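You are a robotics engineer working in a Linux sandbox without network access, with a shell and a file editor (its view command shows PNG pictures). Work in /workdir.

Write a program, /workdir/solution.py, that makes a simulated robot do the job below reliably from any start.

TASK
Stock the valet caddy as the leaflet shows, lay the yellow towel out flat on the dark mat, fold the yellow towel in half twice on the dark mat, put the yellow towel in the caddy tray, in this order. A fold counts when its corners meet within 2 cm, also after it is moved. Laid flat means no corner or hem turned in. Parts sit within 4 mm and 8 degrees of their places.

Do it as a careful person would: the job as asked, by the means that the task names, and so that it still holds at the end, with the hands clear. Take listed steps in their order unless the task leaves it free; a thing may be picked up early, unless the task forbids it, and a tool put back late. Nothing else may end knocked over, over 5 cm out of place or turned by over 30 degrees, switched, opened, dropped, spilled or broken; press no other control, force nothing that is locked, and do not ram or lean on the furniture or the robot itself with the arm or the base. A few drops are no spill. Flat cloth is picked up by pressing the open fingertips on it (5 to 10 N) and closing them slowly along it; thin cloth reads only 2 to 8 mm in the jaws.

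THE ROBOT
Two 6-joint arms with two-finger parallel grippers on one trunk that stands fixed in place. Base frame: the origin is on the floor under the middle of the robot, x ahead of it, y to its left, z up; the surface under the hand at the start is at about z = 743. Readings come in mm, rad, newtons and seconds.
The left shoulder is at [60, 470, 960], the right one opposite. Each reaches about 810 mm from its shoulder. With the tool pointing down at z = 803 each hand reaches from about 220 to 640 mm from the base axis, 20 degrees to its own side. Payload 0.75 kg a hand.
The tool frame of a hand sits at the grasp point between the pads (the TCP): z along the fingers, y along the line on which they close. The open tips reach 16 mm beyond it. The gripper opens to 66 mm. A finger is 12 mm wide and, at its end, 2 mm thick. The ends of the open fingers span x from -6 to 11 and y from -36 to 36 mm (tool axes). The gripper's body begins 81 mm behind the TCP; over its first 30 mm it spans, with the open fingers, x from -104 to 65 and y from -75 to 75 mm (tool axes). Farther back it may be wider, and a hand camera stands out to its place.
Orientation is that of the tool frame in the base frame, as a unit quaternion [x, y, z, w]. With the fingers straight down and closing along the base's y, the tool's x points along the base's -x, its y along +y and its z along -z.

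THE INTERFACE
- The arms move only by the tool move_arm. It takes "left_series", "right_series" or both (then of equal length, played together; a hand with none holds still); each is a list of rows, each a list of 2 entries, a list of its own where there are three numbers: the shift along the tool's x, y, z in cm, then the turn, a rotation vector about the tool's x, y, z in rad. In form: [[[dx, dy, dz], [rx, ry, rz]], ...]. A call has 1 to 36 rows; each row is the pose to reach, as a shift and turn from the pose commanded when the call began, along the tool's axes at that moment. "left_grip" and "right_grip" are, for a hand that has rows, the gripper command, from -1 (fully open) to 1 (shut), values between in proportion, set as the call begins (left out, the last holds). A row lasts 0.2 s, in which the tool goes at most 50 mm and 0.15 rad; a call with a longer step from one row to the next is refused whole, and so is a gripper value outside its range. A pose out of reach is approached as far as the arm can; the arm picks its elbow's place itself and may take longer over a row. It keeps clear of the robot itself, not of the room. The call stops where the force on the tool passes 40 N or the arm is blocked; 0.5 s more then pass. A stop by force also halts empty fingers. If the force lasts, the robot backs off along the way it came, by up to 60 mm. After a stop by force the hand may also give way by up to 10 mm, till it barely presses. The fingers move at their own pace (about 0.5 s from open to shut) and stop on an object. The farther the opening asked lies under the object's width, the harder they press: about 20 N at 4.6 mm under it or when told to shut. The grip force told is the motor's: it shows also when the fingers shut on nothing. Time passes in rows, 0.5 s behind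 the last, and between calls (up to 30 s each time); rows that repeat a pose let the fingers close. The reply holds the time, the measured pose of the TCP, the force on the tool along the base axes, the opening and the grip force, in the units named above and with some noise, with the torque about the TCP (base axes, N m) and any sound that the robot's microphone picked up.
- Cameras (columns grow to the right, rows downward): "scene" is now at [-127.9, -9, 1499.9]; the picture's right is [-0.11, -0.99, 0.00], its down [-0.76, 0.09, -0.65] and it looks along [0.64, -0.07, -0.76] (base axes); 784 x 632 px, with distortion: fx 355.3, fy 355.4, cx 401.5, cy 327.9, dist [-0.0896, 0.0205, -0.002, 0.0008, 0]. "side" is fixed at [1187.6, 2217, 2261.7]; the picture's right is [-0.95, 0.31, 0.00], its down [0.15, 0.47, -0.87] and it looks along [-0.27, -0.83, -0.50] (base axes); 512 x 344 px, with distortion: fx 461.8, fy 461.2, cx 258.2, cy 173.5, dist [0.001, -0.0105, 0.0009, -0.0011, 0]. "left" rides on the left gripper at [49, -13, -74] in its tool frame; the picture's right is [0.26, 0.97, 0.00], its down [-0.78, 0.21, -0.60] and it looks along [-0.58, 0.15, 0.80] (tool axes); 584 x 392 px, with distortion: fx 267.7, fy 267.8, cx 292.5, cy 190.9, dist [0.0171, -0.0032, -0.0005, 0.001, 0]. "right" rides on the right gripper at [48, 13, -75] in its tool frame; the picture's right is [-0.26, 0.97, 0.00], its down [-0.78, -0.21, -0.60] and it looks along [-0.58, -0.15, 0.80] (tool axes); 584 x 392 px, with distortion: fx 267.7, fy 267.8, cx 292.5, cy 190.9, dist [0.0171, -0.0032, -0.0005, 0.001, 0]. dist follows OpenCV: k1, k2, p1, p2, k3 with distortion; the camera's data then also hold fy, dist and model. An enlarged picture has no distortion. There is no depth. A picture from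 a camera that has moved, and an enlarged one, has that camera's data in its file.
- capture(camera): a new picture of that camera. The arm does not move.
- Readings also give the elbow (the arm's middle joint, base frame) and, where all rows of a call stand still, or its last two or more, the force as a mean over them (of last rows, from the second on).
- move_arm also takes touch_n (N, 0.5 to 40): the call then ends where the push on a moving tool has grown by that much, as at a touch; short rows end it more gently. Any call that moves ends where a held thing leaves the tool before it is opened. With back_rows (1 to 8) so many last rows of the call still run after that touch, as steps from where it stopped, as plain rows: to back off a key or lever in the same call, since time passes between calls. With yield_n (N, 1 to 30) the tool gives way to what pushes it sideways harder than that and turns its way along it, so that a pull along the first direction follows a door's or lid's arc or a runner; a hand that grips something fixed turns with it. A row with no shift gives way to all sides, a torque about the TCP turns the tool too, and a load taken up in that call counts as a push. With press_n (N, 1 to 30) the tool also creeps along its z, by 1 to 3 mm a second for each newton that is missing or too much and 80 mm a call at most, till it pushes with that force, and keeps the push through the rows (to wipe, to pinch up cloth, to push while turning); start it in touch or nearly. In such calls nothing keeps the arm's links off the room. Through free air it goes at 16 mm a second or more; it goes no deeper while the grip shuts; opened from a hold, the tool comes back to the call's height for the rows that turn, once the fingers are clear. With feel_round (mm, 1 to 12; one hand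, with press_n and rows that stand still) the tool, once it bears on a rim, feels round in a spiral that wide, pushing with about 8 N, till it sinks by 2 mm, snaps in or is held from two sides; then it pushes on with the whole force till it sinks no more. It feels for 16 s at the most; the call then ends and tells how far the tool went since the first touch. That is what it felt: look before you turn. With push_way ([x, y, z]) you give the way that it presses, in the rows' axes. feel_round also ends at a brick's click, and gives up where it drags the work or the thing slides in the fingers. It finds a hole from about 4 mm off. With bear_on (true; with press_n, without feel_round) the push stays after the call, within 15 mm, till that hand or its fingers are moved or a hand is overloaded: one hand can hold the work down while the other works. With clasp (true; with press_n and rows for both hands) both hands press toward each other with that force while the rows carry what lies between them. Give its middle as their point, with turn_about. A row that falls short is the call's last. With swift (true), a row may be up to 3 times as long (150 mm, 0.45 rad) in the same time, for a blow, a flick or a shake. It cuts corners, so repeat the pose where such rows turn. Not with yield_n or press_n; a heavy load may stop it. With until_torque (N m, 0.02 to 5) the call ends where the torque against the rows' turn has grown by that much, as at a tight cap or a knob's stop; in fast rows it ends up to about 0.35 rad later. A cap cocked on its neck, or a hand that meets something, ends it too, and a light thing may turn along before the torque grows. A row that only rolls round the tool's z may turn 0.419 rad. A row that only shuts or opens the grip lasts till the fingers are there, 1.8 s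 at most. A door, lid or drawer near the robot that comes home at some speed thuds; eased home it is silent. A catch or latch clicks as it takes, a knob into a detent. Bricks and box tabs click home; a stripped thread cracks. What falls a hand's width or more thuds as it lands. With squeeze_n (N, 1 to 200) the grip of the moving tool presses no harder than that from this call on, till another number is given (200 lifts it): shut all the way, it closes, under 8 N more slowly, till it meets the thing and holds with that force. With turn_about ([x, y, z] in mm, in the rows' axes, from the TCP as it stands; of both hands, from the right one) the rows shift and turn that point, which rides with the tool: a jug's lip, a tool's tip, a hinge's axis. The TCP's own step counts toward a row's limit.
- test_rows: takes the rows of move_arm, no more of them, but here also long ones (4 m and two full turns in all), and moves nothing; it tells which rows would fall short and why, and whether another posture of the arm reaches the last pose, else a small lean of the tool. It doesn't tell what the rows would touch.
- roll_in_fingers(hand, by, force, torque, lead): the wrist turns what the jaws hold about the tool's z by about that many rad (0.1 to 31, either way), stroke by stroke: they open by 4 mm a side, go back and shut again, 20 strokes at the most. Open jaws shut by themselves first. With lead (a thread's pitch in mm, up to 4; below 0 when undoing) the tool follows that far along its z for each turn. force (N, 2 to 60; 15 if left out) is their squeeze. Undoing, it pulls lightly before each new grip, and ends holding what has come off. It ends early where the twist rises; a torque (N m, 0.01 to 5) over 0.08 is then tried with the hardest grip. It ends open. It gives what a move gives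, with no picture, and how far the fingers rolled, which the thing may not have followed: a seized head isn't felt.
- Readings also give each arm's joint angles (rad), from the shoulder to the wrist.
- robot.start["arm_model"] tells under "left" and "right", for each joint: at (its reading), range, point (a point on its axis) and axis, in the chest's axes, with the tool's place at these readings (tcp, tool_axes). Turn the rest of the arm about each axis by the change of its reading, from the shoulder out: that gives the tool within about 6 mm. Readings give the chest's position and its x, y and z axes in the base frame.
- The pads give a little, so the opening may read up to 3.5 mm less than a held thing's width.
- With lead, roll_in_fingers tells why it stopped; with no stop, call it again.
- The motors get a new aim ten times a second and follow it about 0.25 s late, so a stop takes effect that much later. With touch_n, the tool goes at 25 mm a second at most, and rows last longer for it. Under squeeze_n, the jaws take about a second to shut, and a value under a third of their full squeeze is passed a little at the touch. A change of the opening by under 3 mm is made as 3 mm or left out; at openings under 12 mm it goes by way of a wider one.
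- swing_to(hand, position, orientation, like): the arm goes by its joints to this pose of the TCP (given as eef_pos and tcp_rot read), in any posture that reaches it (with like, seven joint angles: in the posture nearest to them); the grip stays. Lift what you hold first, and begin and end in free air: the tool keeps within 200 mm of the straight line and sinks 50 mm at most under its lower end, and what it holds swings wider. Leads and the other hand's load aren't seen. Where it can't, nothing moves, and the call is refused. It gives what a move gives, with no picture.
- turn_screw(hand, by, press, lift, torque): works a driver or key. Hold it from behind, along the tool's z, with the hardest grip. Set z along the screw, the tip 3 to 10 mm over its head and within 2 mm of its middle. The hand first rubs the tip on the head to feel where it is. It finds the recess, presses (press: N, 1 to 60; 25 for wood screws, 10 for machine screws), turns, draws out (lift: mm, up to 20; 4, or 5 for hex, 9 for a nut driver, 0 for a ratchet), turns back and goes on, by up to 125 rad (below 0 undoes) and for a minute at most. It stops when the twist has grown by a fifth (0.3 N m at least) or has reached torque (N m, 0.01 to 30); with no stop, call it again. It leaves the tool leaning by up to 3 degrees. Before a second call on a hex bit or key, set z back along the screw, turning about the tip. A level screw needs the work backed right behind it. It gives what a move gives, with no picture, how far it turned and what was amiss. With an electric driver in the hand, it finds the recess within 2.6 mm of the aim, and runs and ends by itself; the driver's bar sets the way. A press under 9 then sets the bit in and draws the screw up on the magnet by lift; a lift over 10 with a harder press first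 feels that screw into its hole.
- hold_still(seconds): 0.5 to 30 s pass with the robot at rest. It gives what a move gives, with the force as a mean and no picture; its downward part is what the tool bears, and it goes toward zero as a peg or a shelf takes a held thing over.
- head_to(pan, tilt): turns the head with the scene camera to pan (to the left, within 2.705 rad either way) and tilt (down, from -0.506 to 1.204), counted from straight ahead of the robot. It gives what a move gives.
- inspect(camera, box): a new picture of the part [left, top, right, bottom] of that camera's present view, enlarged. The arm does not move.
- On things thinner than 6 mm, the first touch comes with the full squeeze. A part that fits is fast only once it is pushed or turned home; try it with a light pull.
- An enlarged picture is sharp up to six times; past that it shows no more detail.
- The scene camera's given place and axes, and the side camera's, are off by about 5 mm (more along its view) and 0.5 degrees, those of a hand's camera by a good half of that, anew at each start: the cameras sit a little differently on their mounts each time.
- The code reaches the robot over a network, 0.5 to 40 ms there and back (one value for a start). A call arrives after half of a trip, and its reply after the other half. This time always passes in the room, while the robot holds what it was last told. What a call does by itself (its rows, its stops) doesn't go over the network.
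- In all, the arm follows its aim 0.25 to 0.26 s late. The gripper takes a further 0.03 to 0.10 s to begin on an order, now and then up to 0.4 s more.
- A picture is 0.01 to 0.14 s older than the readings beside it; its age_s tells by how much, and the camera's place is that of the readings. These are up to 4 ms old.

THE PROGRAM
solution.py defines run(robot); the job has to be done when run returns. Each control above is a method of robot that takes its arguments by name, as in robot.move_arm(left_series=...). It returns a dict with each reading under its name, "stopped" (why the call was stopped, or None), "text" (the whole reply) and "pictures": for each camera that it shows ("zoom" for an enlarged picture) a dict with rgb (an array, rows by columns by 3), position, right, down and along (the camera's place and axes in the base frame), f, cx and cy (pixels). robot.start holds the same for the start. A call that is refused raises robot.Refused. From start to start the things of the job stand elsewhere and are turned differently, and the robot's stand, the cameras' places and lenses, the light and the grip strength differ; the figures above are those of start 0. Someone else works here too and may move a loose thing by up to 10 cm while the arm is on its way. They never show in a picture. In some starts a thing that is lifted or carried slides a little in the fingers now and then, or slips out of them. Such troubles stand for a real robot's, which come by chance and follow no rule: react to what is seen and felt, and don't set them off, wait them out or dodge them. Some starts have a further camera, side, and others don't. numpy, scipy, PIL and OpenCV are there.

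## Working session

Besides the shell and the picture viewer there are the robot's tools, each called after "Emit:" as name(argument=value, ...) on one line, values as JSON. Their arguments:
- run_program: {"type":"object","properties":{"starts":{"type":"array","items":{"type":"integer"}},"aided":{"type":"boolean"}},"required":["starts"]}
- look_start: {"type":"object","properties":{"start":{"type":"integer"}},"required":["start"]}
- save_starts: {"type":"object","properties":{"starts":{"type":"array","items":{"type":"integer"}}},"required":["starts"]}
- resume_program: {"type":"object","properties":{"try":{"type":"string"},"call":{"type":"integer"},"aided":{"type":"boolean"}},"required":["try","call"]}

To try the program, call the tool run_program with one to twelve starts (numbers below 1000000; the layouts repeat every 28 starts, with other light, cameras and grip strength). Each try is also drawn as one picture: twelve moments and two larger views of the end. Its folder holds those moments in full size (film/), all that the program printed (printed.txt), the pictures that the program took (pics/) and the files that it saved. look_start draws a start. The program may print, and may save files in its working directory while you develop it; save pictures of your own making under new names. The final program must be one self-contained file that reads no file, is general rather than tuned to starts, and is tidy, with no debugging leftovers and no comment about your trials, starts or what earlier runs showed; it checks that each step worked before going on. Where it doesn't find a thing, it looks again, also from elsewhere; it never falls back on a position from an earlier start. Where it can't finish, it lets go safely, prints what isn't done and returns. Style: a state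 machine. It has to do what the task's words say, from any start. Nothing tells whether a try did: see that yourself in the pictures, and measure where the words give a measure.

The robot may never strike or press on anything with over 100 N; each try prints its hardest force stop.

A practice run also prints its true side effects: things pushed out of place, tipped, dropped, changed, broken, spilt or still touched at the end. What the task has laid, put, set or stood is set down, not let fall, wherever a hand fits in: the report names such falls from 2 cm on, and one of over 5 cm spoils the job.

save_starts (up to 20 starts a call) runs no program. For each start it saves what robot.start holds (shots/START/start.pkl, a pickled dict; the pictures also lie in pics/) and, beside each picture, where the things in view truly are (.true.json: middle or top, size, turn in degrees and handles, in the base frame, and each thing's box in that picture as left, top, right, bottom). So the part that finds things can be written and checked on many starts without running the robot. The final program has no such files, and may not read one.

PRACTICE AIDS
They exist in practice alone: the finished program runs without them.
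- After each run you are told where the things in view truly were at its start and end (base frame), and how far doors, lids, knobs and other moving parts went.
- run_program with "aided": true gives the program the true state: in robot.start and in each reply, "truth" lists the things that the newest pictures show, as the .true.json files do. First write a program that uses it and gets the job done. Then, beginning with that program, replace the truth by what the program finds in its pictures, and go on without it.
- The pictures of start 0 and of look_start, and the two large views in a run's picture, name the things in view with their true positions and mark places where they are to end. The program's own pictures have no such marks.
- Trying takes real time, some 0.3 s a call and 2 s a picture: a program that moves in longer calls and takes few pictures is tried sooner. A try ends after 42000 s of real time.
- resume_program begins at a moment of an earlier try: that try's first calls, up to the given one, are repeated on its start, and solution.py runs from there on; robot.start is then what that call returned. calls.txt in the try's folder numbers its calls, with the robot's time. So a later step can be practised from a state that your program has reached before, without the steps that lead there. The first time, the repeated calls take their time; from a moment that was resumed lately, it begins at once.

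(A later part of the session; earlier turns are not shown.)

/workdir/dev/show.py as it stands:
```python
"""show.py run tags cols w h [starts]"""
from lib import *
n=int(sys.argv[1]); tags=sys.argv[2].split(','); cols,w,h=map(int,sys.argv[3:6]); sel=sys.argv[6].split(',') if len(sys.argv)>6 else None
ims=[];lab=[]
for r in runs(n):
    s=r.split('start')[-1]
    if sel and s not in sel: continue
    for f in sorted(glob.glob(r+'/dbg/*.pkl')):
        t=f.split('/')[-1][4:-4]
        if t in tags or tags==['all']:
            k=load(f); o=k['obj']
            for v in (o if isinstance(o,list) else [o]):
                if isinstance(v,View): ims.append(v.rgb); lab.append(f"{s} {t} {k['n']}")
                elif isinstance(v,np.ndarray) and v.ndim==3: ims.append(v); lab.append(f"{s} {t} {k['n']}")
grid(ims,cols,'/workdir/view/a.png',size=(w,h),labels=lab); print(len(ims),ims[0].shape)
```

Emit:
run_program(starts=[0,1,3,5,6,12], aided=true)

```text
start 0: the program ran to its end; ended at 486 s after 273 calls; force stops 0; side effects: valet glass is still touched; picture: runs/019_start0/film.png
truly, at the start (base frame, mm): valet caddy middle [484.0, -532.0, 760.0], turned 27.0 degrees; glass cleaner bottle middle [378.0, 299.0, 800.0], turned 156.0 degrees; wax bottle middle [512.0, 391.0, 800.0], turned -160.0 degrees; wheel cleaner bottle middle [388.0, 218.0, 800.0], turned -94.0 degrees; touch-up paint stick middle [352.0, 128.0, 782.0], turned 45.0 degrees; lacquer stick middle [385.0, 359.0, 782.0], turned -57.0 degrees; door seal stick middle [309.0, 306.0, 782.0], turned 166.0 degrees; lock oil stick middle [405.0, 160.0, 782.0], turned -21.0 degrees; yellow towel middle [598.0, 225.0, 760.0], its own corners [[612.0, 260.0, 741.0], [672.0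, 174.0, 741.0], [700.0, 210.0, 757.0], [453.0, 243.0, 741.0]], 25% lying open; dark mat top [485.0, -110.0, 743.0], turned -90.0 degrees; caddy tray top [511.0, -585.0, 744.0], turned 27.0 degrees
truly, at the end (base frame, mm): valet caddy middle [484.0, -532.0, 760.0], turned 27.0 degrees; glass cleaner bottle middle [362.0, -449.0, 862.0], turned 7.0 degrees; wax bottle middle [512.0, 391.0, 800.0], turned -160.0 degrees; wheel cleaner bottle middle [485.0, -388.0, 808.0], turned 78.0 degrees; touch-up paint stick middle [352.0, 128.0, 782.0], turned 45.0 degrees; lacquer stick middle [385.0, 359.0, 782.0], turned -57.0 degrees; door seal stick middle [309.0, 306.0, 782.0], turned 166.0 degrees; lock oil stick middle [405.0, 160.0, 782.0], turned -21.0 degrees; yellow towel middle [598.0, 225.0, 760.0], its own corners [[612.0, 260.0, 741.0], [672.0, 174.0, 741.0], [700.0, 210.0, 757.0], [453.0, 243.0, 741.0]], 25% lying open; dark mat top [485.0, -110.0, 743.0], turned -90.0 degrees; caddy tray top [511.0, -585.0, 744.0], turned 27.0 degrees
SEAT_PART the caddy is not where it was
SEAT_PART the caddy is not where it was
SEAT_PART the caddy is not where it was
SEAT_PART the caddy is not where it was
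SEAT_PART the caddy is not where it was
CRASH                    ~~~~~~~~~~~~~~~~~~~~~~~~~~~~~~~^^
  File "solution.py", line 1504, in seat_part
    raise Trouble("the caddy is not where it was")
<run_path>.Trouble: the caddy is not where it was

start 1: the program ran to its end; ended at 392 s after 228 calls; force stops 0; side effects: valet wax is still touched; picture: runs/019_start1/film.png
truly, at the start (base frame, mm): valet caddy middle [439.0, -522.0, 760.0], turned 40.0 degrees; glass cleaner bottle middle [367.0, 435.0, 800.0], turned 121.0 degrees; wax bottle middle [318.0, 204.0, 800.0], turned -105.0 degrees; wheel cleaner bottle middle [328.0, 309.0, 800.0], turned -101.0 degrees; touch-up paint stick middle [248.0, 214.0, 782.0], turned -25.0 degrees; lacquer stick middle [327.0, 373.0, 782.0], turned 0.0 degrees; door seal stick middle [234.0, 355.0, 782.0], turned 169.0 degrees; lock oil stick middle [272.0, 308.0, 782.0], turned 165.0 degrees; yellow towel middle [555.0, 270.0, 762.0], its own corners [[553.0, 299.0, 741.0], [642.0, 264.0, 749.0], [637.0, 253.0, 774.0], [411.0, 285.0, 743.0]], 24% lying open; dark mat top [435.0, -60.0, 743.0], turned -90.0 degrees; caddy tray top [477.0, -567.0, 744.0], turned 40.0 degrees
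truly, at the end (base frame, mm): valet caddy middle [439.0, -522.0, 760.0], turned 40.0 degrees; glass cleaner bottle middle [367.0, 435.0, 800.0], turned 121.0 degrees; wax bottle middle [355.0, -424.0, 864.0], turned 180.0 degrees; wheel cleaner bottle middle [328.0, 309.0, 800.0], turned -101.0 degrees; touch-up paint stick middle [248.0, 214.0, 782.0], turned -25.0 degrees; lacquer stick middle [327.0, 373.0, 782.0], turned 0.0 degrees; door seal stick middle [234.0, 355.0, 782.0], turned 169.0 degrees; lock oil stick middle [272.0, 308.0, 782.0], turned 165.0 degrees; yellow towel middle [555.0, 270.0, 762.0], its own corners [[553.0, 299.0, 741.0], [642.0, 264.0, 749.0], [637.0, 253.0, 774.0], [411.0, 285.0, 743.0]], 24% lying open; dark mat top [435.0, -60.0, 743.0], turned -90.0 degrees; caddy tray top [477.0, -567.0, 744.0], turned 40.0 degrees
SEAT_PART the caddy is not where it was
SEAT_PART the caddy is not where it was
SEAT_PART the caddy is not where it was
SEAT_PART the caddy is not where it was
SEAT_PART the caddy is not where it was
CRASH                    ~~~~~~~~~~~~~~~~~~~~~~~~~~~~~~~^^
  File "solution.py", line 1504, in seat_part
    raise Trouble("the caddy is not where it was")
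<run_path>.Trouble: the caddy is not where it was

start 3: the program ran to its end; ended at 709 s after 460 calls; force stops 0; side effects: none; picture: runs/019_start3/film.png
truly, at the start (base frame, mm): valet caddy middle [388.0, -419.0, 760.0], turned -96.0 degrees; glass cleaner bottle middle [223.0, 265.0, 800.0], turned 141.0 degrees; wax bottle middle [310.0, 257.0, 800.0], turned -130.0 degrees; wheel cleaner bottle middle [218.0, 481.0, 800.0], turned -55.0 degrees; touch-up paint stick middle [288.0, 331.0, 782.0], turned -143.0 degrees; lacquer stick middle [192.0, 346.0, 782.0], turned 170.0 degrees; door seal stick middle [320.0, 520.0, 782.0], turned -83.0 degrees; lock oil stick middle [383.0, 431.0, 782.0], turned 105.0 degrees; yellow towel middle [491.0, 307.0, 760.0], its own corners [[504.0, 342.0, 741.0], [582.0, 278.0, 774.0], [580.0, 320.0, 769.0], [343.0, 269.0, 742.0]], 28% lying open; dark mat top [385.0, -10.0, 743.0], turned -90.0 degrees; caddy tray top [329.0, -413.0, 744.0], turned -96.0 degrees
truly, at the end (base frame, mm): valet caddy middle [388.0, -419.0, 760.0], turned -96.0 degrees; glass cleaner bottle middle [520.0, -364.0, 808.0], turned 83.0 degrees; wax bottle middle [515.0, -432.0, 808.0], turned 149.0 degrees; wheel cleaner bottle middle [507.0, -499.0, 808.0], turned -136.0 degrees; touch-up paint stick middle [463.0, -350.0, 790.0], turned 108.0 degrees; lacquer stick middle [458.0, -399.0, 790.0], turned -147.0 degrees; door seal stick middle [453.0, -451.0, 790.0], turned 128.0 degrees; lock oil stick middle [449.0, -502.0, 790.0], turned -16.0 degrees; yellow towel middle [392.0, -39.0, 748.0], its own corners [[506.0, 112.0, 744.0], [549.0, -191.0, 744.0], [250.0, -193.0, 744.0], [257.0, 89.0,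 752.0]], 85% lying open; dark mat top [385.0, -10.0, 743.0], turned -90.0 degrees; caddy tray top [329.0, -413.0, 744.0], turned -96.0 degrees; valet leaflet middle [777.0, -117.0, 873.0], turned -90.0 degrees
HAND_OVER the fingers met something on the way down

start 5: the program ran to its end; ended at 672 s after 418 calls; force stops 0; side effects: none; picture: runs/019_start5/film.png
truly, at the start (base frame, mm): valet caddy middle [531.0, -583.0, 760.0], turned -31.0 degrees; glass cleaner bottle middle [467.0, 308.0, 800.0], turned -119.0 degrees; wax bottle middle [324.0, 342.0, 800.0], turned -11.0 degrees; wheel cleaner bottle middle [360.0, 181.0, 800.0], turned 109.0 degrees; touch-up paint stick middle [394.0, 265.0, 782.0], turned -8.0 degrees; lacquer stick middle [330.0, 115.0, 782.0], turned 87.0 degrees; door seal stick middle [343.0, 266.0, 782.0], turned 169.0 degrees; lock oil stick middle [389.0, 118.0, 782.0], turned 159.0 degrees; yellow towel middle [602.0, 248.0, 759.0], its own corners [[578.0, 275.0, 741.0], [691.0, 199.0, 759.0], [647.0, 211.0, 779.0], [491.0, 319.0, 748.0]], 28% lying open; dark mat top [485.0, -160.0, 743.0], turned -90.0 degrees; caddy tray top [501.0, -634.0, 744.0], turned -31.0 degrees
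truly, at the end (base frame, mm): valet caddy middle [531.0, -583.0, 760.0], turned -31.0 degrees; glass cleaner bottle middle [536.0, -438.0, 808.0], turned 134.0 degrees; wax bottle middle [594.0, -473.0, 808.0], turned -102.0 degrees; wheel cleaner bottle middle [653.0, -508.0, 808.0], turned 42.0 degrees; touch-up paint stick middle [313.0, -1.0, 785.0], turned -38.0 degrees; lacquer stick middle [543.0, -511.0, 790.0], turned 51.0 degrees; door seal stick middle [587.0, -538.0, 790.0], turned 105.0 degrees; lock oil stick middle [632.0, -564.0, 790.0], turned 139.0 degrees; yellow towel middle [601.0, 248.0, 759.0], its own corners [[578.0, 275.0, 741.0], [691.0, 199.0, 759.0], [646.0, 210.0, 779.0], [481.0, 322.0, 741.0]], 29% lying open; dark mat top [485.0, -160.0, 743.0], turned -90.0 degrees; caddy tray top [501.0, -634.0, 744.0], turned -31.0 degrees; folded blue t-shirt middle [510.0, 787.0, 749.0], turned -91.0 degrees
HAND_OVER a part slipped out of the fingers
SEAT_PART the touch-up paint stick is not where it was
HAND_OVER a part is not in the fingers
HAND_OVER a part is not in the fingers
HAND_OVER the touch-up paint stick is not where it was
CRASH ^^^^^^^^^^^^^^^^^^^^^^^^^^^^^^^^
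  File "solution.py", line 1039, in pick_up
    raise Trouble(f"the {part.name} is not where it was")
<run_path>.Trouble: the touch-up paint stick is not where it was

start 6: the program ran to its end; ended at 1002 s after 628 calls; force stops 0; side effects: valet towel is still touched; picture: runs/019_start6/film.png
truly, at the start (base frame, mm): valet caddy middle [467.0, -399.0, 760.0], turned -69.0 degrees; glass cleaner bottle middle [425.0, 508.0, 800.0], turned -137.0 degrees; wax bottle middle [380.0, 303.0, 800.0], turned -114.0 degrees; wheel cleaner bottle middle [337.0, 534.0, 800.0], turned 111.0 degrees; touch-up paint stick middle [298.0, 329.0, 782.0], turned 84.0 degrees; lacquer stick middle [251.0, 454.0, 782.0], turned -164.0 degrees; door seal stick middle [250.0, 288.0, 782.0], turned 157.0 degrees; lock oil stick middle [332.0, 416.0, 782.0], turned 85.0 degrees; yellow towel middle [593.0, 409.0, 760.0], its own corners [[589.0, 421.0, 743.0], [666.0, 361.0, 750.0], [615.0, 404.0, 771.0], [452.0, 466.0, 741.0]], 27% lying open; dark mat top [435.0, 40.0, 743.0], turned -90.0 degrees; caddy tray top [411.0, -420.0, 744.0], turned -69.0 degrees; valet leaflet middle [758.0, -6.0, 873.0], turned -88.0 degrees
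truly, at the end (base frame, mm): valet caddy middle [467.0, -399.0, 760.0], turned -69.0 degrees; glass cleaner bottle middle [562.0, -290.0, 808.0], turned -63.0 degrees; wax bottle middle [586.0, -356.0, 808.0], turned 156.0 degrees; wheel cleaner bottle middle [610.0, -417.0, 808.0], turned 56.0 degrees; touch-up paint stick middle [503.0, -303.0, 790.0], turned 8.0 degrees; lacquer stick middle [521.0, -352.0, 790.0], turned 86.0 degrees; door seal stick middle [539.0, -399.0, 790.0], turned -168.0 degrees; lock oil stick middle [558.0, -446.0, 790.0], turned 31.0 degrees; yellow towel middle [502.0, 62.0, 752.0], its own corners [[398.0, 33.0, 744.0], [517.0, -132.0, 745.0], [357.0, 34.0, 744.0], [554.0, 253.0, 758.0]], 44% lying open; dark mat top [435.0, 40.0, 743.0], turned -90.0 degrees; caddy tray top [411.0, -420.0, 744.0], turned -69.0 degrees; valet leaflet middle [758.0, -6.0, 873.0], turned -88.0 degrees
SEAT_PART the caddy is not where it was
SEAT_PART the caddy is not where it was
SEAT_PART the caddy is not where it was
SEAT_PART the caddy is not where it was
CRASH nch(rig,L,p)
                 ~~~~~^^^^^^^^^
  File "solution.py", line 1306, in pinch
    raise Trouble("the fingers did not catch the towel")
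<run_path>.Trouble: the fingers did not catch the towel

start 12: the program ran to its end; ended at 621 s after 398 calls; force stops 0; side effects: none; picture: runs/019_start12/film.png
truly, at the start (base frame, mm): valet caddy middle [402.0, -473.0, 760.0], turned -39.0 degrees; glass cleaner bottle middle [254.0, 250.0, 800.0], turned -56.0 degrees; wax bottle middle [371.0, 210.0, 800.0], turned -97.0 degrees; wheel cleaner bottle middle [263.0, 426.0, 800.0], turned 154.0 degrees; touch-up paint stick middle [235.0, 361.0, 782.0], turned 161.0 degrees; lacquer stick middle [261.0, 180.0, 782.0], turned 65.0 degrees; door seal stick middle [488.0, 434.0, 782.0], turned -55.0 degrees; lock oil stick middle [323.0, 308.0, 782.0], turned 12.0 degrees; yellow towel middle [526.0, 283.0, 758.0], its own corners [[506.0, 312.0, 742.0], [609.0, 226.0, 760.0], [596.0, 243.0, 778.0], [374.0, 334.0, 741.0]], 30% lying open; dark mat top [435.0, -60.0, 743.0], turned -90.0 degrees; caddy tray top [365.0, -519.0, 744.0], turned -39.0 degrees
truly, at the end (base frame, mm): valet caddy middle [402.0, -473.0, 760.0], turned -39.0 degrees; glass cleaner bottle middle [428.0, -332.0, 808.0], turned -161.0 degrees; wax bottle middle [481.0, -373.0, 808.0], turned -175.0 degrees; wheel cleaner bottle middle [535.0, -415.0, 808.0], turned 103.0 degrees; touch-up paint stick middle [263.0, -54.0, 756.0], turned 158.0 degrees; lacquer stick middle [425.0, -404.0, 790.0], turned 76.0 degrees; door seal stick middle [286.0, -1.0, 785.0], turned -88.0 degrees; lock oil stick middle [506.0, -468.0, 790.0], turned -30.0 degrees; yellow towel middle [526.0, 283.0, 758.0], its own corners [[506.0, 312.0, 742.0], [609.0, 226.0, 760.0], [596.0, 243.0, 778.0], [374.0, 334.0,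 741.0]], 30% lying open; dark mat top [435.0, -60.0, 743.0], turned -90.0 degrees; caddy tray top [365.0, -519.0, 744.0], turned -39.0 degrees
SEAT_PART the touch-up paint stick is not where it was
SEAT_PART the touch-up paint stick is not where it was
HAND_OVER the touch-up paint stick is not where it was
SEAT_PART the caddy is not where it was
HAND_OVER the door seal stick is not where it was
CRASH ^^^^^^^^^^^^^^^^^^^^^^^^^^^^^^^^^^^^^
  File "solution.py", line 1039, in pick_up
    raise Trouble(f"the {part.name} is not where it was")
<run_path>.Trouble: the door seal stick is not where it was
```

```bash
cd /workdir; for r in 0 1 3 5 6 12; do echo $r $(grep "caddy contrast" runs/019_start$r/log.txt | awk '{print $NF}' | head -14) $(grep gains runs/019_start$r/log.txt | awk '{print $NF}'); done; sed -n '/SAVED/,$p' runs/019_start3/log.txt | grep -v settle | cut -c1-190; cd dev; python3 show.py 19 p_kite,p_hang1,p_up,p_hang2,p_held 4 480 390
```

```text
0 0.45 0.36 0.13 0.43 0.13 0.43 0.15 0.44 0.14 0.43 0.14 [1.0,1.0,1.01] [1.0,1.0,1.03]
1 0.46 0.25 0.45 0.22 0.45 0.21 0.45 0.23 0.45 0.23 [1.0,1.0,1.02] [1.0,1.0,1.01]
3 0.44 0.41 0.32 0.38 0.44 0.41 0.38 0.40 0.26 0.28 [1.0,1.03,1.04] [1.0,1.01,1.02]
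5 0.45 0.45 0.37 0.38 0.36 0.44 0.32 0.34 0.31 0.32 0.32 [1.0,1.03,1.06] [1.11,1.02,1.0]
6 0.44 0.40 0.25 0.44 0.28 0.35 0.36 0.42 0.43 0.42 0.34 0.36 0.33 0.26 [1.03,1.01,1.0] [1.02,1.01,1.0]
12 0.44 0.34 0.29 0.39 0.42 0.30 0.31 0.38 0.37 0.35 0.21 0.39 [1.19,1.06,1.0] [1.0,1.02,1.06]
[385 572s 827r] SAVED job
[386 572s 828r] TOWEL start [[504.0,342.0,741.0],[582.0,278.0,774.0],[580.0,320.0,769.0],[343.0,269.0,742.0]] open 0.28 top 800.00 {}
[390 576s 834r] corner [345.8,270.8] 1.38 [0.52,0.00,1.28,0.00]
[394 585s 856r]   pressed [2.77,-0.24,-1.13] [-1.5,0.1,11.7]
[395 587s 866r]   pinched [3.6,0.03,-1.01] 2.70
[399 596s 908r] TOWEL hang [[333.0,-41.0,898.0],[330.0,-112.0,759.0],[288.0,-130.0,877.0],[328.0,-82.0,1155.0]] open 0.13 top 1162.00 {}
[401 603s 936r] TOWEL laid [[361.0,196.0,744.0],[277.0,50.0,744.0],[244.0,174.0,744.0],[340.0,432.0,773.0]] open 0.48 top 780.00 {}
[406 609s 961r] tip [280.5,51.2] second [336.5,92.1] [-0.67,0.74] 48.48 [0.18,0.17]
[411 618s 997r]   pressed [0.78,1.97,3.12] [-1.8,-4.1,7.0]
[412 620s 1005r]   pinched [-2.37,4.7,3.1] 2.40
[413 621s 1008r] span 318.32
[415 626s 1032r] TOWEL hang1 [[262.0,-22.0,849.0],[223.0,-177.0,1013.0],[196.0,-1.0,824.0],[228.0,201.0,1012.0]] open 0.29 top 1032.00 {}
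[420 634s 1069r] TOWEL triangle [[359.0,-13.0,744.0],[474.0,-181.0,745.0],[317.0,-12.0,744.0],[515.0,212.0,747.0]] open 0.45 top 786.00 {}
[429 655s 1095r] SAVED job_tri
[429 655s 1095r] pair 7.51 [[318.2,-11.9],[528.2,211.5]] 2
[429 655s 1095r] spread [528.2,211.5] [318.2,-11.9] 0.75 [[-2.33,[0.1,0.11]],[0.82,[0.1,0.11]]]
[433 667s 1113r]   pressed [1.18,0.34,0.38] [-9.7,5.7,9.3]
[434 669s 1120r]   pinched [1.64,2.66,0.77] 9.70
[440 679s 1154r]   pressed [0.22,2.64,1.54] [-3.8,-3.9,13.7]
[441 681s 1163r]   pinched [5.6,0.9,1.5] 1.90
[446 688s 1195r] TOWEL hang2 [[537.0,103.0,776.0],[575.0,-202.0,774.0],[546.0,-203.0,1055.0],[533.0,92.0,1029.0]] open 0.11 top 1068.00 {}
[450 693s 1216r] TOWEL laid2 [[506.0,112.0,744.0],[549.0,-191.0,744.0],[271.0,-198.0,762.0],[256.0,90.0,749.0]] open 0.82 top 776.00 {}
[450 693s 1216r] [272.0,84.2,753.1] [276.0,-185.8,751.9]
[453 697s 1228r] TOWEL flat? [[506.0,112.0,744.0],[549.0,-191.0,744.0],[250.0,-193.0,744.0],[257.0,89.0,752.0]] open 0.85 top 774.00 {}
[460 709s 1243r] SAVED job_flat
[460 709s 1243r] end
7 (636, 784, 3)
```

View /workdir/view/a.png

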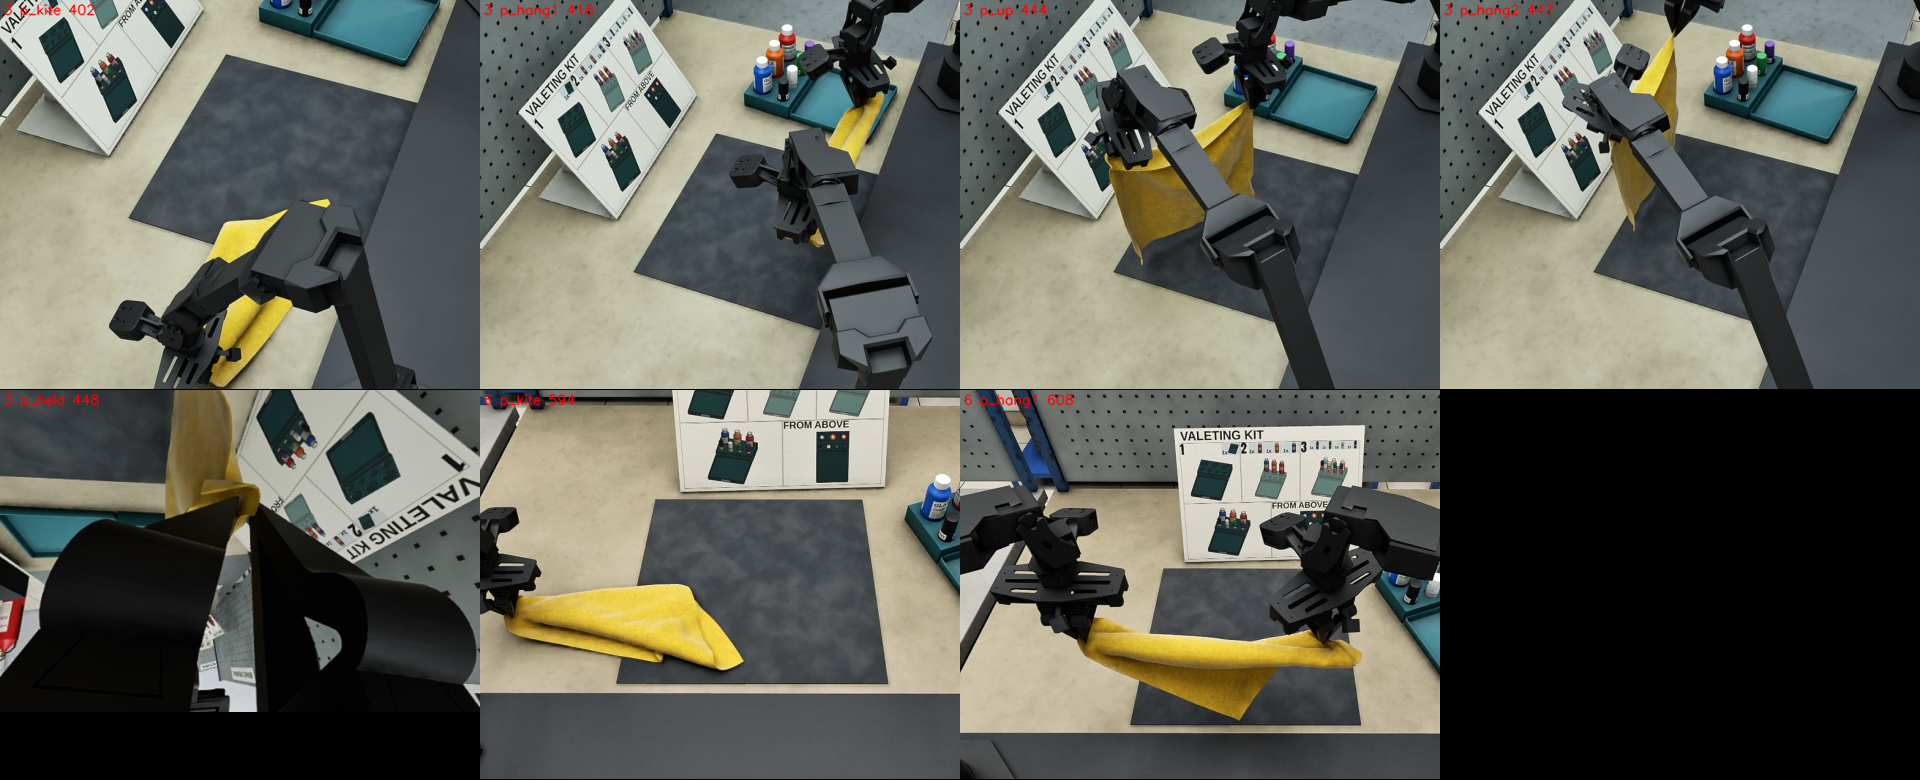

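```bash
cd /workdir; sed -n '/SAVED/,$p' runs/019_start6/log.txt | grep -v settle | cut -c1-170 | head -24; cd dev; python3 vout.py 19 4 480
```

```text
[576 905s 1292r] SAVED job
[577 905s 1293r] TOWEL start [[589.0,421.0,743.0],[666.0,361.0,750.0],[615.0,404.0,771.0],[452.0,466.0,741.0]] open 0.27 top 814.00 {}
[581 911s 1300r] corner [450.3,467.8] 0.92 [0.47,0.00,0.79,0.00]
[586 919s 1320r]   pressed [3.61,0.2,-0.72] [-1.6,-0.2,13.1]
[587 921s 1330r]   pinched [2.53,-0.55,-0.13] 2.30
[591 931s 1371r] TOWEL hang [[352.0,-56.0,883.0],[340.0,-114.0,754.0],[295.0,-129.0,871.0],[338.0,-91.0,1147.0]] open 0.13 top 1164.00 {}
[593 937s 1397r] TOWEL laid [[352.0,187.0,767.0],[272.0,55.0,744.0],[267.0,184.0,758.0],[347.0,434.0,770.0]] open 0.40 top 787.00 {}
[598 943s 1419r] tip [271.9,58.3] second [330.4,95.6] [-0.6,0.8] 50.57 [0.24,0.18]
[603 953s 1455r]   pressed [-0.6,1.7,5.2] [-6.3,-16.5,8.8]
[604 955s 1464r]   pinched [-1.1,3.8,5.2] 2.30
[605 956s 1468r] span 319.81
[607 960s 1488r] TOWEL hang1 [[269.0,25.0,851.0],[213.0,-127.0,1007.0],[203.0,46.0,825.0],[241.0,250.0,1007.0]] open 0.29 top 1030.00 {}
[612 968s 1520r] TOWEL triangle [[398.0,33.0,744.0],[517.0,-132.0,745.0],[357.0,34.0,744.0],[554.0,253.0,759.0]] open 0.44 top 784.00 {}
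[620 986s 1542r] SAVED job_tri
[620 986s 1542r] pair 9.17 [[355.6,35.3],[573.9,245.1]] 2
[620 986s 1542r] corner [355.6,35.3] 0.51 [0.17,0.03,0.47,0.00]
[626 1000s 1560r]   pressed [2.9,-6.6,9.7] [3.1,-3.8,0.2]
[627 1002s 1563r]   pinched [3.9,-8.3,7.6] 0.00
[628 1002s 1565r] CRASH Traceback (most recent call last):
  File "solution.py", line 1591, in run
    try: fn(d)
         ~~^^^
  File "solution.py", line 1686, in main
    def main(robot): towel_part(stock(robot))
```

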